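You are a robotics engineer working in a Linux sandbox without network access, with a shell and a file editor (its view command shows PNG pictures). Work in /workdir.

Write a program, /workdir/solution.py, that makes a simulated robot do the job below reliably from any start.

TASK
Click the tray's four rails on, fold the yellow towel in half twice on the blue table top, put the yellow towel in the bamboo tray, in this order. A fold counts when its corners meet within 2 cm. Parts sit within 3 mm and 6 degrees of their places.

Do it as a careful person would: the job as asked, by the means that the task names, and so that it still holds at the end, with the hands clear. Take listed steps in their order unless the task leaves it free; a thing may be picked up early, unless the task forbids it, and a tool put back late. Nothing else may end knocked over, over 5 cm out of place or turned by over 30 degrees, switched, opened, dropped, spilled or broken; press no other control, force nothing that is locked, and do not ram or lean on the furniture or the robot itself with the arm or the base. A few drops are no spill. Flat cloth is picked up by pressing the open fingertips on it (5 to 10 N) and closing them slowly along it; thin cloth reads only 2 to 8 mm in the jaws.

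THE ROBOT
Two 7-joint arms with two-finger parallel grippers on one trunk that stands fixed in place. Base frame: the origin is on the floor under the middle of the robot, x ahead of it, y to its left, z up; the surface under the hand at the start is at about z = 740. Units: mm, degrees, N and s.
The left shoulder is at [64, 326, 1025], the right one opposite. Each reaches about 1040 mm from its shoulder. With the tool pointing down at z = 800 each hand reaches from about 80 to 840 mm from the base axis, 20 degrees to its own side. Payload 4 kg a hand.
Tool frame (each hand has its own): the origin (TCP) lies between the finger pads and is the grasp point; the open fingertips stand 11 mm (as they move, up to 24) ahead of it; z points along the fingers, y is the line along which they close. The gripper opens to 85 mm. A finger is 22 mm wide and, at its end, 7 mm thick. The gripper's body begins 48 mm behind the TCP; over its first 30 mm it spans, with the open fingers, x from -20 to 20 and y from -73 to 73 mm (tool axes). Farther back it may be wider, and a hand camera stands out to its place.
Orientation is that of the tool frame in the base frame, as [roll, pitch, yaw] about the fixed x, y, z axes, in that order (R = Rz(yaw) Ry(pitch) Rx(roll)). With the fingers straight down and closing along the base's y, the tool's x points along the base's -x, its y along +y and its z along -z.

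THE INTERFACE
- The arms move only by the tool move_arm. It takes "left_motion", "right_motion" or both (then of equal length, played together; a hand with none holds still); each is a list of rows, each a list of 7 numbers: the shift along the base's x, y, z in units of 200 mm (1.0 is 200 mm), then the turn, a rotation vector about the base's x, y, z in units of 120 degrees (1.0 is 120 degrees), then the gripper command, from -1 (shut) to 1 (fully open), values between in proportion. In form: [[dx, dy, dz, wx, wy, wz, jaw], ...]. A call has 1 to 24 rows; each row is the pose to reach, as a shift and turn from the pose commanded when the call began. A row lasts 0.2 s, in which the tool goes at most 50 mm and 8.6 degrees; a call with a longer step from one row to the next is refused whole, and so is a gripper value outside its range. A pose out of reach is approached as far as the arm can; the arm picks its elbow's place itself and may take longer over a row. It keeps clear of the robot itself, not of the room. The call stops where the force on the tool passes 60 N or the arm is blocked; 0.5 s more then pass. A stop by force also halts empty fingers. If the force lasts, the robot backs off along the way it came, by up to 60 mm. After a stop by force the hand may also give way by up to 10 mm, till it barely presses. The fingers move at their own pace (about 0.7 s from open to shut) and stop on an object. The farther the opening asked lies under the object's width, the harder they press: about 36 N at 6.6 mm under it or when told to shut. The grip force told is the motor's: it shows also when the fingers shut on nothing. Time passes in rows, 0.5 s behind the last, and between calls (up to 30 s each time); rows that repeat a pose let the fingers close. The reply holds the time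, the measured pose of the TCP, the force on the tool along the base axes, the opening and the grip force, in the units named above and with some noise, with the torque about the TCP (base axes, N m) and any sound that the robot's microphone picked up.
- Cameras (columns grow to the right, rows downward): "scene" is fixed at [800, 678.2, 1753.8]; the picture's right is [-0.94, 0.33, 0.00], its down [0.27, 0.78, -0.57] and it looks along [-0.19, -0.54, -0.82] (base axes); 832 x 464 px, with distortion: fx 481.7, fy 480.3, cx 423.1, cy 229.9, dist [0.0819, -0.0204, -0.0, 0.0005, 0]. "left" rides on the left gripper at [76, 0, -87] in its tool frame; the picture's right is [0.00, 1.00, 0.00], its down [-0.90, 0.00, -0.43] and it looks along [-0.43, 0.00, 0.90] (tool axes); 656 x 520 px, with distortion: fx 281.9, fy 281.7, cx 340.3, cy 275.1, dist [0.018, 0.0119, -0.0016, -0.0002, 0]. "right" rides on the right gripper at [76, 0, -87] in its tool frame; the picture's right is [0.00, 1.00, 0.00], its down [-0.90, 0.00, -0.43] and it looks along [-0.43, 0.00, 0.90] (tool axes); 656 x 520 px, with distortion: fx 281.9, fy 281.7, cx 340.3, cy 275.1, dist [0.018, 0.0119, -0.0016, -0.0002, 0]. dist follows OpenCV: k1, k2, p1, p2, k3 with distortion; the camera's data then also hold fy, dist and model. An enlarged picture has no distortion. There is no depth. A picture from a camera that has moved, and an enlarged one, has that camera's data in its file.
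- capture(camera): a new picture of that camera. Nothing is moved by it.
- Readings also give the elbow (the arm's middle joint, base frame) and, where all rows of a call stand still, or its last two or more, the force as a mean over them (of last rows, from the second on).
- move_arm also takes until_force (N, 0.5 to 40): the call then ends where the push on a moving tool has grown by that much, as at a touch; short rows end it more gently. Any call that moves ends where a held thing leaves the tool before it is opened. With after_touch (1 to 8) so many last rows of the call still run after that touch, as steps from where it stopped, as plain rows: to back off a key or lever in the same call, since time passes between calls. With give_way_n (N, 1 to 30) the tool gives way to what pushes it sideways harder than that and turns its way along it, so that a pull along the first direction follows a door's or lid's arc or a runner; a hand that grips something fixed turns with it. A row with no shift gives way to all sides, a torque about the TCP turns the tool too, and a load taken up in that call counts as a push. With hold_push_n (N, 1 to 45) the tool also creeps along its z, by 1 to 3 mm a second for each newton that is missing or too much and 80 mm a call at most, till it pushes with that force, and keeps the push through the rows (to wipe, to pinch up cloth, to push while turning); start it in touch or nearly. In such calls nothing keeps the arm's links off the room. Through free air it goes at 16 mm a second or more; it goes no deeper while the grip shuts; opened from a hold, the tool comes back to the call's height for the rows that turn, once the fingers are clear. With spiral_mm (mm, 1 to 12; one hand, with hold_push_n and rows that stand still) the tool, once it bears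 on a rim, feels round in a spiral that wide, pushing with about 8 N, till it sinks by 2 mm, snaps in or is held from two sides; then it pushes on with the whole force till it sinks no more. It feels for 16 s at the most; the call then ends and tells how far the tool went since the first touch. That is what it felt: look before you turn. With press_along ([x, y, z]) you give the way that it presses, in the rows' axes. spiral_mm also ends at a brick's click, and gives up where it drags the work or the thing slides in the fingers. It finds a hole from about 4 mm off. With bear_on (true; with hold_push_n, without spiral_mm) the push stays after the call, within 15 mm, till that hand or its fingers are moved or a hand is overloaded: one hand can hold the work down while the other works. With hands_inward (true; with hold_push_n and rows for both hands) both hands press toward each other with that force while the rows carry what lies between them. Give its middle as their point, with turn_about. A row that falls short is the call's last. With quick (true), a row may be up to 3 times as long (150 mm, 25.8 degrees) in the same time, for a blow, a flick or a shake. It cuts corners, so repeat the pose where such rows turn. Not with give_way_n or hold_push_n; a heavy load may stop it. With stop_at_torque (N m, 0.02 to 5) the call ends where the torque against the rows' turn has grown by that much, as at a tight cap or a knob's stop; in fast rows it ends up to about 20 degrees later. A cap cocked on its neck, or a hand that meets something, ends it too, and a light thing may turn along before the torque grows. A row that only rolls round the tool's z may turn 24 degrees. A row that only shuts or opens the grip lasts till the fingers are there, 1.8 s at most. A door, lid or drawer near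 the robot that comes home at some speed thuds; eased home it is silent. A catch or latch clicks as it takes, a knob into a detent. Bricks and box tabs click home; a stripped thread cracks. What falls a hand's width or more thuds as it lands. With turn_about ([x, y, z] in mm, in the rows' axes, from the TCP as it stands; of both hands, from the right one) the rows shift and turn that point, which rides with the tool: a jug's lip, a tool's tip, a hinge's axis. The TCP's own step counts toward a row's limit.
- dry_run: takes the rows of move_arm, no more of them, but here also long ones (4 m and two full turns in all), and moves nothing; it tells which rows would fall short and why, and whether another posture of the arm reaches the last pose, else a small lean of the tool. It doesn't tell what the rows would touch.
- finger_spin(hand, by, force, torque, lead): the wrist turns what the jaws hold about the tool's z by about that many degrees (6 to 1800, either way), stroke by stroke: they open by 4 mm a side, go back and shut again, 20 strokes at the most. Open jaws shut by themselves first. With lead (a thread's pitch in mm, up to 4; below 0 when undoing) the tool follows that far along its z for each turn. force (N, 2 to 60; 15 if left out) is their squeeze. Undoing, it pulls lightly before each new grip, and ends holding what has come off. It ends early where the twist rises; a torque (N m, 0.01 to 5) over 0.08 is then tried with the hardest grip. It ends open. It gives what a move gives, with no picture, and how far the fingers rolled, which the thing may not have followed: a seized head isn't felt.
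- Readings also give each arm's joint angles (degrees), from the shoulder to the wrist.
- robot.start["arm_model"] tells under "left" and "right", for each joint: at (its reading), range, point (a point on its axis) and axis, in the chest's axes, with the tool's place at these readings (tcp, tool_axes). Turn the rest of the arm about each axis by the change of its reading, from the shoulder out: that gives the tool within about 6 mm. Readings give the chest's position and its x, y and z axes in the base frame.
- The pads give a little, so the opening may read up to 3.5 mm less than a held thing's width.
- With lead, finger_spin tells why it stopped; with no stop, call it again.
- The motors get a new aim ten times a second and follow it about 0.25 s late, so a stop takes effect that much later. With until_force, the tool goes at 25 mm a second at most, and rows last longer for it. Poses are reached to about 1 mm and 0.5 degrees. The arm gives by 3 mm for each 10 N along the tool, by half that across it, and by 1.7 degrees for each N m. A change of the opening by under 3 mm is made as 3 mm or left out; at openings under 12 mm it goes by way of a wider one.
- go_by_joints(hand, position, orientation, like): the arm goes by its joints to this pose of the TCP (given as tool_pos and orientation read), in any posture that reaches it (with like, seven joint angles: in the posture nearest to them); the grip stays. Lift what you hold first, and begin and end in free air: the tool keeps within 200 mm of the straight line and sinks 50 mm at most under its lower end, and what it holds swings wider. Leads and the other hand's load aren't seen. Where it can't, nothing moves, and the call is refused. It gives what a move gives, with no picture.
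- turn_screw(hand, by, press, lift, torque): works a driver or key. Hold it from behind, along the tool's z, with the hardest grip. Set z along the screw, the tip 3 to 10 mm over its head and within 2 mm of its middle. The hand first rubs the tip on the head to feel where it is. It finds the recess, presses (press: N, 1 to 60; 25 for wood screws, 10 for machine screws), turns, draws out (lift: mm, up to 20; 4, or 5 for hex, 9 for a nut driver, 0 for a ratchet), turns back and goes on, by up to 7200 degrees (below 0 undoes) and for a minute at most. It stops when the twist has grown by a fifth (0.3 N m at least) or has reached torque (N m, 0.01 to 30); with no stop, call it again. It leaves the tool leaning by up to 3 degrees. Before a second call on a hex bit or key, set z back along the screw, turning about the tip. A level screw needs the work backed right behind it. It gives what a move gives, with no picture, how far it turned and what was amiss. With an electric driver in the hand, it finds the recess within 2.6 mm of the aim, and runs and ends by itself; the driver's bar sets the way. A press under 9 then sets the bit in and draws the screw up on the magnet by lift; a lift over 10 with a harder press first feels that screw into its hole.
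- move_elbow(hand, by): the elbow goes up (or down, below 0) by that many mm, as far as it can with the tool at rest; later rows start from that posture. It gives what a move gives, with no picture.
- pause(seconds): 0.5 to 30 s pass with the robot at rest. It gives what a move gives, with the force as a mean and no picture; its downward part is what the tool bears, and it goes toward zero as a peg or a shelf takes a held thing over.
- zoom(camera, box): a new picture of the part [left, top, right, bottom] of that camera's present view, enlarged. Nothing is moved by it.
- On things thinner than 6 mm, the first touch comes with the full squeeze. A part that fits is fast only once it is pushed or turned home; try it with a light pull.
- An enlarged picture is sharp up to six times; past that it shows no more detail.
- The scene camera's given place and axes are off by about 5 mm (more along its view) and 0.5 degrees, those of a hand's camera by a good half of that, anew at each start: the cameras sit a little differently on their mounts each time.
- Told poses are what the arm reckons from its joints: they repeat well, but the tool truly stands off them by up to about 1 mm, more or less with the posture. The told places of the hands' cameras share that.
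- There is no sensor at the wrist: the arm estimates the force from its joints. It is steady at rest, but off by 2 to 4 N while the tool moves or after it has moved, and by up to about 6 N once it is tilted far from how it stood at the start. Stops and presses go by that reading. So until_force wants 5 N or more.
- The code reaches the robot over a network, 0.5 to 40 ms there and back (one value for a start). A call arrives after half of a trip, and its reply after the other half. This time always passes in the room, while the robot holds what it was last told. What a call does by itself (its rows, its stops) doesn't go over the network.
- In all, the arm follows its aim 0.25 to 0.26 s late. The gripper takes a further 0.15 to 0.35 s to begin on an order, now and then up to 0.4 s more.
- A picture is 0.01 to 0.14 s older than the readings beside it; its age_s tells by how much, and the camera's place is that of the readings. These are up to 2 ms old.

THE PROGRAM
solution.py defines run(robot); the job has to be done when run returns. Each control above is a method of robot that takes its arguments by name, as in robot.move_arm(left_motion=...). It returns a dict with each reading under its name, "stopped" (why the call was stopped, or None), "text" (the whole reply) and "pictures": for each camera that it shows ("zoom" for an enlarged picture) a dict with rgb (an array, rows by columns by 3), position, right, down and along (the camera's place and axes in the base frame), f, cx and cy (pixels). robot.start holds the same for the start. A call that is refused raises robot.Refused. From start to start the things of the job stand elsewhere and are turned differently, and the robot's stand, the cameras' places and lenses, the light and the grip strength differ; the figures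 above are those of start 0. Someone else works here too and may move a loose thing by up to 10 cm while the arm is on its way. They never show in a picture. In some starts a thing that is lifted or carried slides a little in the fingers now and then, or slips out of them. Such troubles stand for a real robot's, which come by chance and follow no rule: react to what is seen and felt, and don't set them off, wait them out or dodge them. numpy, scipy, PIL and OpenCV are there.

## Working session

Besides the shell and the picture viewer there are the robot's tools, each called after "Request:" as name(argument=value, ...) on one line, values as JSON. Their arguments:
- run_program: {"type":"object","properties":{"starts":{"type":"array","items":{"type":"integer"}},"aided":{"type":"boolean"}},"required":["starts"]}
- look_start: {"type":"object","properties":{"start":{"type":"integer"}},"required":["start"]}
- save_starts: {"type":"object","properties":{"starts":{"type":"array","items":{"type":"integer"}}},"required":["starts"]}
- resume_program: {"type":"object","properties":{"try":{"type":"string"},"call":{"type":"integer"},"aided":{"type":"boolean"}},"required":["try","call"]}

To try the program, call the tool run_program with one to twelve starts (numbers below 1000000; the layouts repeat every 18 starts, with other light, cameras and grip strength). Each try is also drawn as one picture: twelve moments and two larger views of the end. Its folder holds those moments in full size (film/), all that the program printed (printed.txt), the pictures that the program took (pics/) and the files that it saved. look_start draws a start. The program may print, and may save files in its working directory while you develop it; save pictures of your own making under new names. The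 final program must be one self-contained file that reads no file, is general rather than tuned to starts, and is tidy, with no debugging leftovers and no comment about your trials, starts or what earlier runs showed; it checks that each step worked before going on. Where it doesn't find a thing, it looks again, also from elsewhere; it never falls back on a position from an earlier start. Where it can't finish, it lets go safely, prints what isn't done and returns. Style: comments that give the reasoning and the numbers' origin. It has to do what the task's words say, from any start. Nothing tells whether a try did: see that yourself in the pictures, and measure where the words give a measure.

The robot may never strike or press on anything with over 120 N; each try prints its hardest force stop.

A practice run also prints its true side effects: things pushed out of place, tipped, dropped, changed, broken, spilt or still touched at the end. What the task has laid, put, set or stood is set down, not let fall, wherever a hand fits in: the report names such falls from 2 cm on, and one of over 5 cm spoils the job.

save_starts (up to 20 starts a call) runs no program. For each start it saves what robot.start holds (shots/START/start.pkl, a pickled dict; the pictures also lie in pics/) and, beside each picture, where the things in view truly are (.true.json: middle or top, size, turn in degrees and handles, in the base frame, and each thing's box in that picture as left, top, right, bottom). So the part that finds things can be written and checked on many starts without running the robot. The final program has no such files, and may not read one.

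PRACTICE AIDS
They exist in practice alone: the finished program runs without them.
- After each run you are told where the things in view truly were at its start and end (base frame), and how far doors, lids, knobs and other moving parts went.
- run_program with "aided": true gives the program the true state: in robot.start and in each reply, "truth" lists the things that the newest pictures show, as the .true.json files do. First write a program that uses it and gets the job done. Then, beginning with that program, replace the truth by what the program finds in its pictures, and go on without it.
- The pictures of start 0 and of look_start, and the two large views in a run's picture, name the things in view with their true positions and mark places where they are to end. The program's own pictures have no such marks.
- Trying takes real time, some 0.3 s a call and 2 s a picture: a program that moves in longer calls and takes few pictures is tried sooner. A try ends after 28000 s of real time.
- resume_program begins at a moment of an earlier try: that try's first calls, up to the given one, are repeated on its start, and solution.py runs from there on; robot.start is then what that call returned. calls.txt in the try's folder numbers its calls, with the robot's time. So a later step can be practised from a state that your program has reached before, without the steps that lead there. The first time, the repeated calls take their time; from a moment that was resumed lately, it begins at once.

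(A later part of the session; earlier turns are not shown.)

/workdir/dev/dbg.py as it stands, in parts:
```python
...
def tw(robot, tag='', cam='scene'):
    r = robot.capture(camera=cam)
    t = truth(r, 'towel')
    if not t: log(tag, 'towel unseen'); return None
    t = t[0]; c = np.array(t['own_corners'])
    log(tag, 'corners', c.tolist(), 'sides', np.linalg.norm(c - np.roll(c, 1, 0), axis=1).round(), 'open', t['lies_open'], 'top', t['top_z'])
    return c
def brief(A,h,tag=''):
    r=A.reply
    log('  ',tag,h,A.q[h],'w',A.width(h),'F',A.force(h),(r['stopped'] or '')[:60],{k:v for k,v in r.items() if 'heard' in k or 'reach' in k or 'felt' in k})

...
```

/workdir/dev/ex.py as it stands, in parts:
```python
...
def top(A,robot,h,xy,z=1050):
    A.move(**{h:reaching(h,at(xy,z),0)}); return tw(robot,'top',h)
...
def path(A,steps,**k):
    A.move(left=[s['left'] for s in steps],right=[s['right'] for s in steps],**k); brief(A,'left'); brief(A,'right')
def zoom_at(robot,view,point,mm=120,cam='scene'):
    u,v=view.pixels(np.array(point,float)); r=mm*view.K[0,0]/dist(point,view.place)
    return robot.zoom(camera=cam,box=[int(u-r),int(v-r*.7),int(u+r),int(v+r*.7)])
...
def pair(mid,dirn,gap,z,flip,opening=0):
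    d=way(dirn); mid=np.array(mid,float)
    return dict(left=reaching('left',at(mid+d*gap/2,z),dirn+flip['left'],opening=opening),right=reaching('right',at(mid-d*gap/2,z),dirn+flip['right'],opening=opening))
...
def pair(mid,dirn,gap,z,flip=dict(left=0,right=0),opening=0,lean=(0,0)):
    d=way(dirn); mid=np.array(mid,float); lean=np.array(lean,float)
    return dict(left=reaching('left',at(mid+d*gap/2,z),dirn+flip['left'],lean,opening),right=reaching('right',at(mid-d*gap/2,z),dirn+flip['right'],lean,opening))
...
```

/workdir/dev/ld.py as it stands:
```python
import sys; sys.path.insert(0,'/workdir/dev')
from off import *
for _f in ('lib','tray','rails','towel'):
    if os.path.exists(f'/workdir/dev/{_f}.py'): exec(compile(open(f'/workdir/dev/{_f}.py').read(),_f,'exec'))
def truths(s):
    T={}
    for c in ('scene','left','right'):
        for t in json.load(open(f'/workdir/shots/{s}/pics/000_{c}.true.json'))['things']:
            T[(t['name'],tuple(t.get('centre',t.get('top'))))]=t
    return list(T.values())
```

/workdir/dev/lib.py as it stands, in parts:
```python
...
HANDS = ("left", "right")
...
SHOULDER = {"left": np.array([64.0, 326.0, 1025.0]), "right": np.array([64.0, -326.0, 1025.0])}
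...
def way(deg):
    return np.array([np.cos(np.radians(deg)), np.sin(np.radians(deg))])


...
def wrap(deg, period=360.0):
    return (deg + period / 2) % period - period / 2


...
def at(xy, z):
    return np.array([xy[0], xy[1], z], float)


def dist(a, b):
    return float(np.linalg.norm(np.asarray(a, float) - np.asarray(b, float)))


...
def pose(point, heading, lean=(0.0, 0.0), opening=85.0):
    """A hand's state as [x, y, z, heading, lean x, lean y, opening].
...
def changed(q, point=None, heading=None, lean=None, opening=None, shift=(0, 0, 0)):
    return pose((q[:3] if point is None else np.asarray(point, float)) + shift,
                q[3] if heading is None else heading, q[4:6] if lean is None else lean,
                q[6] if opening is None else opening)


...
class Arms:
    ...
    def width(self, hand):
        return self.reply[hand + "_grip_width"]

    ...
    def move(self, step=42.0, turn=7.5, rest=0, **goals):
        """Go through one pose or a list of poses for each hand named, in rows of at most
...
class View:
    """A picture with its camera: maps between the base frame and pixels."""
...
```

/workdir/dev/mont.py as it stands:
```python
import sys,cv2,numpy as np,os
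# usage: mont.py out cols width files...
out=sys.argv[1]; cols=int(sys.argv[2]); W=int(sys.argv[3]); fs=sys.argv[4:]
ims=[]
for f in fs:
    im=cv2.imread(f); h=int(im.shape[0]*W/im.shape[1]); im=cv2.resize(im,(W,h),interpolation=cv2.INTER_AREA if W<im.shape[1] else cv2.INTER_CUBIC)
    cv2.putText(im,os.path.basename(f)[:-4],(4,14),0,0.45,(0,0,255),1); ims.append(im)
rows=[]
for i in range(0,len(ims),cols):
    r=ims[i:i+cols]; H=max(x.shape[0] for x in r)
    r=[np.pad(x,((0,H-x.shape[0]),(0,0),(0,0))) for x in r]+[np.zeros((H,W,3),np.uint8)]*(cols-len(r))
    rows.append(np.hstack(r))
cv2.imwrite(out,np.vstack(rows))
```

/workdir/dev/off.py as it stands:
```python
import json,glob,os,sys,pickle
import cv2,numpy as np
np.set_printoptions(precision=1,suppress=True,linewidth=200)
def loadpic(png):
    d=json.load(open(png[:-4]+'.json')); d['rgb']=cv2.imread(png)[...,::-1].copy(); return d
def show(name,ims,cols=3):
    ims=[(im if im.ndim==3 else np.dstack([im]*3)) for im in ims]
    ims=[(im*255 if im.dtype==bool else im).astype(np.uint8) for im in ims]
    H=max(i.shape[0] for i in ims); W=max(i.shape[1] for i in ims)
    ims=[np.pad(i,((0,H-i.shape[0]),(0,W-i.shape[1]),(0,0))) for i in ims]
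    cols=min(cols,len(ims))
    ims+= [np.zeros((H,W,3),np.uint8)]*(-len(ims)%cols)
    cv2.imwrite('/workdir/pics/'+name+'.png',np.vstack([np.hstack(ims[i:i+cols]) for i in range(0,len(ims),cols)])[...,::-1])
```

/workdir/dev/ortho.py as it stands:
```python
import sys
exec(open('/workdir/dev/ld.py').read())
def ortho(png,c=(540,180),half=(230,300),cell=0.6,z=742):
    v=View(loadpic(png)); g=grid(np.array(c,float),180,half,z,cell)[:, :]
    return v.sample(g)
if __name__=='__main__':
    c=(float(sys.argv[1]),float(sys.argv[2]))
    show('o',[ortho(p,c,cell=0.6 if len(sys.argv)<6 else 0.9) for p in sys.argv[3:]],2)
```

```bash
cd /workdir; R=$(ls -d runs/* | tail -1); cat $R/log.txt; python3 dev/mont.py pics/m.png 4 450 $(ls $R/pics/*.png | tail -n +3)
```

```text
   shut left [708.8 111.7 766.7   1.7   0.2   0.    0. ] w 4.0 F [-1.6 -0.4  7.4]  {}
   shut right [548.7 109.7 766.4   1.4  -0.    0.2   0. ] w 6.8 F [ 0.6 -0.4  7.1]  {}
pinched corners [[742.0, -20.0, 748.0], [750.0, 7.0, 741.0], [744.0, 238.0, 741.0], [729.0, 193.0, 741.0]] sides [214.  29. 231.  47.] open 0.39 top 776.0
    left [705.3 112.2 905.    1.6   1.4  -0.5   0. ] w 4.0 F [-1.8  0.8 -2.1]  {}
    right [544.4 105.5 904.7   1.4  -0.2  -0.    0. ] w 5.0 F [ 1.2  0.1 -0.2]  {}
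hang corners [[725.0, 69.0, 750.0], [737.0, 86.0, 779.0], [743.0, 135.0, 758.0], [742.0, 111.0, 787.0]] sides [58. 36. 54. 38.] open 0.13 top 915.0
    left [735.3 171.  899.8  89.4   2.2  -0.2   0. ] w 4.0 F [-1.1 -1.1 -1.8]  {}
    right [729.4   8.6 899.   90.2  10.9   5.6   0. ] w 5.0 F [-0.6 -0.9 -0.2]  {}
hang2 corners [[745.0, 185.0, 741.0], [747.0, 199.0, 771.0], [737.0, 208.0, 752.0], [755.0, 208.0, 780.0]] sides [46. 33. 23. 33.] open 0.08 top 909.0
    left [574.7 170.9 772.2  90.4  35.    0.    0. ] w 4.0 F [ 2.9 -0.2  1.9]  {}
    right [575.7   7.6 773.5  90.   34.8   0.1   0. ] w 5.0 F [-0.6  1.7 -0.2]  {}
down corners [[730.0, 184.0, 749.0], [699.0, 201.0, 752.0], [710.0, 205.0, 741.0], [693.0, 212.0, 759.0]] sides [47. 35. 16. 26.] open 0.24 top 779.0
top corners [[731.0, 182.0, 748.0], [701.0, 198.0, 752.0], [711.0, 203.0, 741.0], [694.0, 209.0, 759.0]] sides [47. 34. 16. 25.] open 0.27 top 770.0
   shut right [586.8  91.1 766.7  89.9   3.7   0.1   0. ] w 8.6 F [-0.1  0.3  5.7]  {}
pinched corners [[703.0, 188.0, 747.0], [669.0, 201.0, 754.0], [680.0, 208.0, 741.0], [661.0, 210.0, 760.0]] sides [49. 37. 18. 27.] open 0.23 top 777.0
    right [628.8  86.8 947.7  89.9   5.8   4.7   0. ] w 8.3 F [ 0.4 -1.8 -1.8]  {}
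hang corners [[651.0, 154.0, 797.0], [639.0, 150.0, 829.0], [632.0, 138.0, 784.0], [624.0, 154.0, 800.0]] sides [27. 34. 47. 24.] open 0.11 top 959.0
over corners [[622.0, -171.0, 827.0], [616.0, -164.0, 861.0], [599.0, -160.0, 817.0], [616.0, -148.0, 833.0]] sides [25. 35. 47. 26.] open 0.1 top 995.0
in corners [[646.0, -176.0, 749.0], [673.0, -204.0, 749.0], [633.0, -153.0, 751.0], [649.0, -175.0, 749.0]] sides [ 3. 39. 65. 27.] open 0.19 top 800.0
top corners [[646.0, -175.0, 749.0], [674.0, -204.0, 750.0], [635.0, -148.0, 749.0], [649.0, -174.0, 749.0]] sides [ 3. 40. 68. 30.] open 0.2 top 800.0
```

View /workdir/pics/m.png

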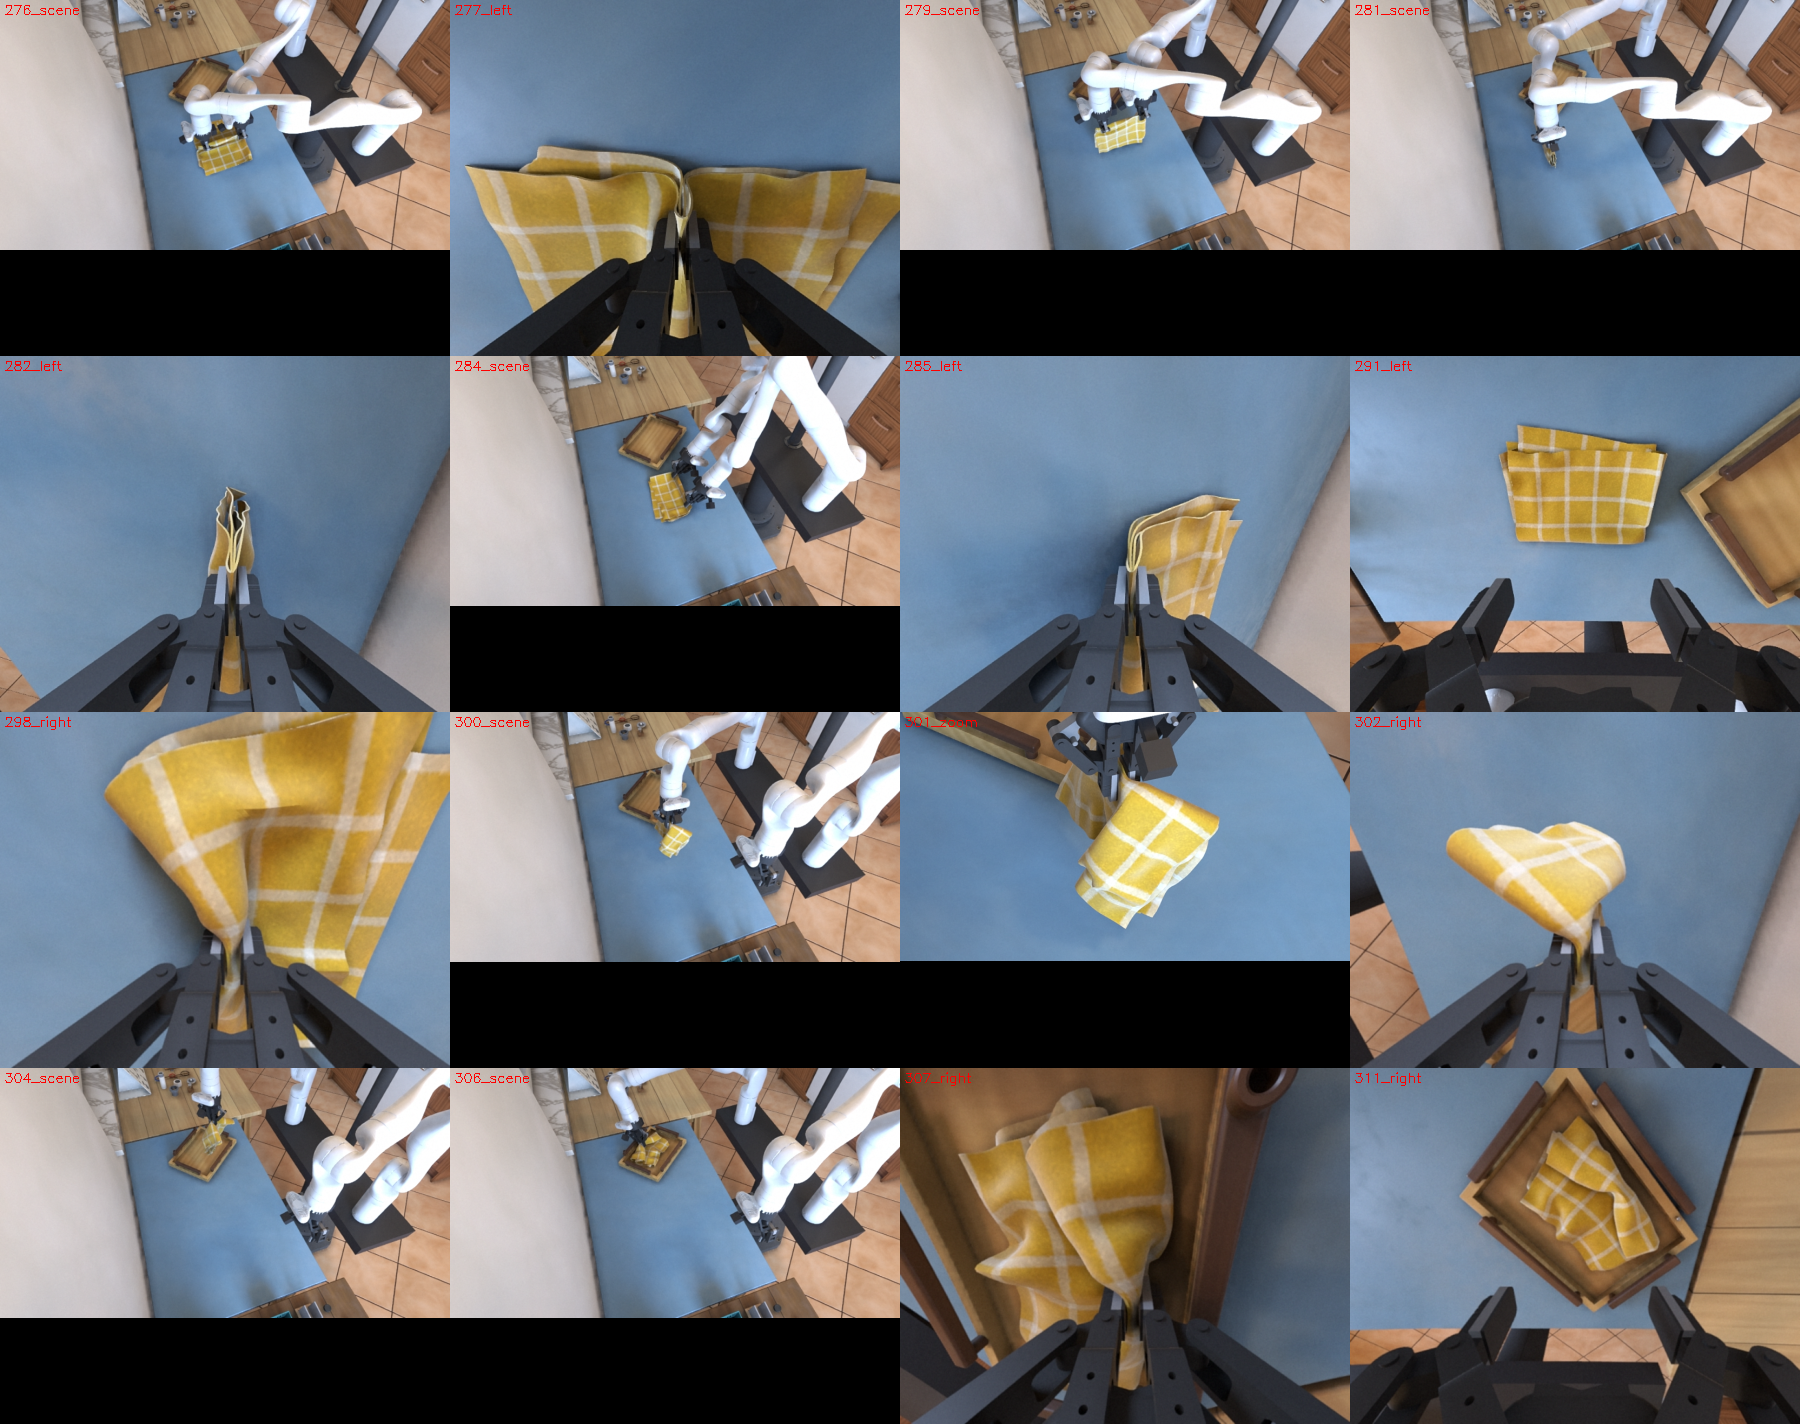

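```bash
cd /workdir; python3 dev/ortho.py 640 100 runs/021_start0/pics/291_left.png; sed -n '236,250p' runs/021_start0/calls.txt | tr '\n' ';'; python3 - <<'E'
exec(open('/workdir/dev/ld.py').read())
for s in range(18):
    T=truths(s)
    tr=[t for t in T if 'bamboo' in t['name'] and 'centre' in t]; tb=[t for t in T if 'blue table' in t['name']]
    if not tr or not tb: print(s,'?',tr,tb); continue
    c=np.array(tr[0]['centre'][:2]); C=np.array(tb[0]['top'][:2])
    print(s,'table',C,'tray',c,'rel',c-C,'axis',wrap(tr[0]['yaw']-90-90,180)+90,'distL %.0f distR %.0f'%(dist(c,SHOULDER['left'][:2]),dist(c,SHOULDER['right'][:2])))
E
```

```text
236 449.8 s move_arm;237 449.9 s capture;238 449.9 s capture;239 451.2 s move_arm;240 452.6 s move_arm;241 454.5 s move_arm;242 457.7 s move_arm;243 461.6 s move_arm;244 461.6 s capture;245 464.7 s move_arm;246 468.2 s move_arm;247 469.1 s move_arm;248 471.1 s move_arm;249 475.8 s move_arm;250 475.8 s capture;0 table [670.  35.] tray [ 610. -247.] rel [ -60. -282.] axis 43.0 distL 791 distR 552
1 table [621. -15.] tray [ 571. -422.] rel [ -50. -407.] axis 74.0 distL 904 distR 516
2 ? [{'name': 'bamboo tray', 'centre': [657.0, -403.0, 758.0], 'size': [226.0, 300.0, 36.0], 'yaw': -31.0, 'tilt': 0, 'foot_top_z': [740.0, 776.0], 'box': [126, 192, 401, 418]}] []
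3 table [ 621. -115.] tray [ 583. -395.] rel [ -38. -280.] axis 26.0 distL 888 distR 524
4 ? [{'name': 'bamboo tray', 'centre': [512.0, -312.0, 758.0], 'size': [226.0, 300.0, 36.0], 'yaw': 3.0, 'tilt': 0, 'foot_top_z': [740.0, 776.0], 'box': [131, 119, 410, 312]}] []
5 table [571. -65.] tray [ 506. -350.] rel [ -65. -285.] axis 13.0 distL 808 distR 443
6 table [620. -15.] tray [ 626. -293.] rel [   6. -278.] axis 62.0 distL 836 distR 563
7 table [670. -65.] tray [ 660. -311.] rel [ -10. -246.] axis 173.0 distL 872 distR 596
8 table [ 621. -115.] tray [ 572. -396.] rel [ -49. -281.] axis 144.0 distL 883 distR 513
9 table [571. -65.] tray [ 503. -351.] rel [ -68. -286.] axis 100.0 distL 807 distR 440
10 ? [{'name': 'bamboo tray', 'centre': [428.0, -419.0, 758.0], 'size': [226.0, 300.0, 36.0], 'yaw': 112.0, 'tilt': 0, 'foot_top_z': [740.0, 776.0], 'box': [-32, 4, 275, 311]}] []
11 table [ 571. -165.] tray [ 520. -415.] rel [ -51. -250.] axis 88.0 distL 870 distR 465
12 table [ 621. -115.] tray [ 557. -399.] rel [ -64. -284.] axis 13.0 distL 877 distR 498
13 table [571. -65.] tray [ 532. -330.] rel [ -39. -265.] axis 151.0 distL 806 distR 468
14 table [671.  35.] tray [ 529. -338.] rel [-142. -373.] axis 108.0 distL 811 distR 465
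15 table [521. -15.] tray [ 524. -246.] rel [   3. -231.] axis 2.0 distL 734 distR 467
16 table [721. -15.] tray [ 559. -289.] rel [-162. -274.] axis 100.0 distL 789 distR 496
17 table [571. -65.] tray [ 598. -316.] rel [  27. -251.] axis 2.0 distL 835 distR 534
```

View /workdir/pics/o.png

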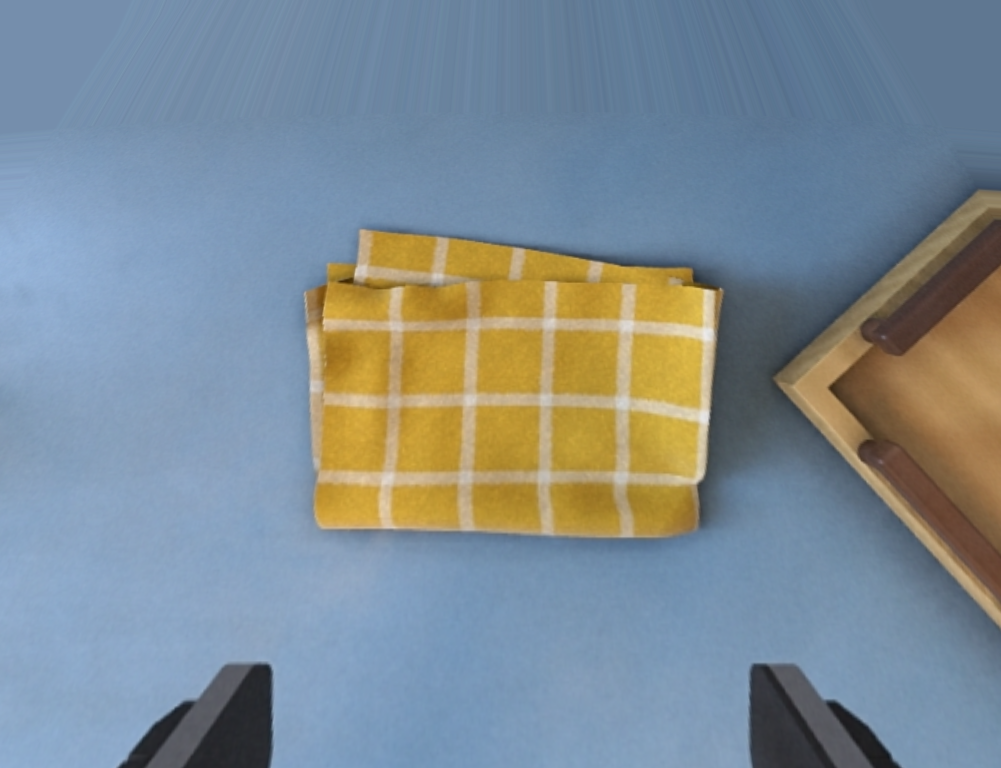

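```bash
cd /workdir; cat > dev/e17.py <<'E'
def run(robot):
    A = Arms(robot); A.q['right'][3]=0; A.q['left'][3]=0
    r=robot.capture(camera='scene'); S=View(r['pictures']['scene'])
    span=64; gap=165; mid=np.array([566,95.])
    P=lambda z,w:pair(mid,90,gap,z,opening=w,lean=(4,0))
    A.move(**P(860,span)); A.move(**P(755,span))
    A.move(left=A.q['left'],right=A.q['right'],rest=6,hold_push_n=7)
    A.move(**{h:[changed(A.q[h],opening=w) for w in np.linspace(span-4,0,13)] for h in HANDS},rest=2,hold_push_n=7); brief(A,'left','shut'); brief(A,'right','shut')
    tw(robot,'pinched','left')
    path(A,[pair(mid+[50,0],90,gap,930)],step=15); tw(robot,'hang','left'); zoom_at(robot,S,[620,95,860],170)
    T=np.array([611,-247.]); d=way(133)
    Q=lambda s,z,l=0: pair(T+s*d,43,gap,z,lean=-l*d)
    path(A,[Q(-60,940)],step=20); tw(robot,'over')
    path(A,[Q(-72,748+122),Q(33,758,10)],step=15); tw(robot,'in','left')
    A.move(**{h:[changed(A.q[h],opening=w,shift=at(d,0)*(w-A.width(h))/2) for w in np.linspace(14,54,8)] for h in HANDS},rest=2); tw(robot,'opened','left')
    A.move(**{h:changed(A.q[h],shift=(0,0,100)) for h in HANDS})
    A.move(left=pose([450,250,1000],0))
    c=top(A,robot,'right',T,950)
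E
cat dev/lib.py dev/tray.py dev/dbg.py dev/ex.py dev/e17.py > solution.py
```

```text
(no output)
```

Request:
resume_program(try="021_start0", call=244, aided=true)

```text
start 0: the program ran to its end; ended at 501 s after 20 calls; force stops 0; side effects: none; picture: runs/022_start0/film.png
truly, at the start (base frame, mm): bamboo tray middle [610.0, -247.0, 758.0], turned 133.0 degrees; long tray rail middle [459.0, 405.0, 747.0], turned 127.0 degrees; long tray rail middle [460.0, 184.0, 747.0], turned -9.0 degrees; short tray rail middle [704.0, 421.0, 747.0], turned 152.0 degrees; short tray rail middle [584.0, 247.0, 747.0], turned -49.0 degrees; yellow towel middle [619.0, 59.0, 760.0], its own corners [[558.0, 159.0, 741.0], [555.0, 16.0, 741.0], [733.0, -3.0, 741.0], [679.0, 187.0, 741.0]], 22% lying open; blue table top top [670.0, 35.0, 740.0], turned 90.0 degrees; bamboo tray top [610.0, -247.0, 748.0], turned -47.0 degrees; cutlery divider middle [475.0, 610.0, 795.0], turned -90.0 degrees; cutlery divider middle [511.0, 610.0, 795.0], turned -90.0 degrees; divider packing middle [493.0, 610.0, 752.0], turned -90.0 degrees; drain bung middle [413.0, 610.0, 751.0], turned -90.0 degrees
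truly, at the end (base frame, mm): bamboo tray middle [607.0, -243.0, 758.0], turned 133.0 degrees; long tray rail middle [681.0, -321.0, 789.0], turned 133.0 degrees; long tray rail middle [535.0, -165.0, 779.0], turned 133.0 degrees; short tray rail middle [503.0, -341.0, 780.0], turned -47.0 degrees; short tray rail middle [712.0, -145.0, 779.0], turned -47.0 degrees; yellow towel middle [595.0, -266.0, 761.0], its own corners [[639.0, -339.0, 749.0], [705.0, -211.0, 749.0], [708.0, -229.0, 749.0], [589.0, -266.0, 749.0]], 22% lying open; blue table top top [670.0, 35.0, 740.0], turned 90.0 degrees; bamboo tray top [607.0, -243.0, 748.0], turned -47.0 degrees; cutlery divider middle [475.0, 610.0, 795.0], turned -90.0 degrees; cutlery divider middle [511.0, 610.0, 795.0], turned -90.0 degrees; drain bung middle [413.0, 610.0, 751.0], turned -90.0 degrees; divider packing middle [493.0, 610.0, 752.0], turned -90.0 degrees
```

```bash
cd /workdir; R=$(ls -d runs/* | tail -1); cat $R/log.txt; python3 dev/mont.py pics/m.png 3 560 $(ls $R/pics/*.png | tail -n +3)
```

```text
   shut left [568.  175.8 767.7  89.8   4.7  -0.    0. ] w 10.8 F [ 0.5 -0.9  7.4]  {}
   shut right [567.   14.2 766.5  90.2   4.6   0.    0. ] w 5.0 F [0.8 1.3 8.8]  {}
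pinched corners [[709.0, 183.0, 747.0], [677.0, 199.0, 753.0], [690.0, 207.0, 741.0], [671.0, 210.0, 759.0]] sides [48. 36. 19. 26.] open 0.23 top 776.0
    left [614.2 178.7 948.6  90.   -0.6   0.3   0. ] w 10.8 F [-1.7 -1.3  0. ]  {}
    right [613.5  10.7 947.6  90.   -0.7  -0.4   0. ] w 4.7 F [-1.2  0.2 -0.9]  {}
hang corners [[633.0, 86.0, 741.0], [626.0, 188.0, 819.0], [626.0, 174.0, 770.0], [616.0, 91.0, 741.0]] sides [ 18. 129.  51.  88.] open 0.1 top 951.0
    left [ 701.9 -225.7  960.1   43.    25.5  -22.4    0. ] w 10.1 F [-0.7  3.  -0.6]  {}
    right [ 591.4 -346.5  963.7   42.9    0.1   -0.1    0. ] w 4.3 F [-0.8 -0.2 -1.4]  {}
over corners [[651.0, -294.0, 749.0], [725.0, -232.0, 834.0], [711.0, -234.0, 781.0], [602.0, -267.0, 749.0]] sides [ 56. 129.  55. 118.] open 0.12 top 968.0
    left [ 645.6 -163.1  782.1   43.1    8.5   -8.8    0. ] w 10.1 F [-1.1 -0.4  0.1]  {}
    right [ 526.2 -276.9  783.4   42.8    7.    -7.3    0. ] w 5.0 F [1.7 0.4 1.4]  {}
in corners [[640.0, -342.0, 754.0], [709.0, -218.0, 749.0], [712.0, -234.0, 749.0], [592.0, -269.0, 749.0]] sides [ 88. 142.  16. 125.] open 0.19 top 790.0
opened corners [[639.0, -339.0, 749.0], [705.0, -212.0, 749.0], [709.0, -230.0, 749.0], [589.0, -266.0, 749.0]] sides [ 88. 143.  18. 125.] open 0.21 top 792.0
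top corners [[639.0, -339.0, 749.0], [705.0, -211.0, 749.0], [708.0, -229.0, 749.0], [589.0, -266.0, 749.0]] sides [ 88. 144.  18. 125.] open 0.22 top 792.0
```

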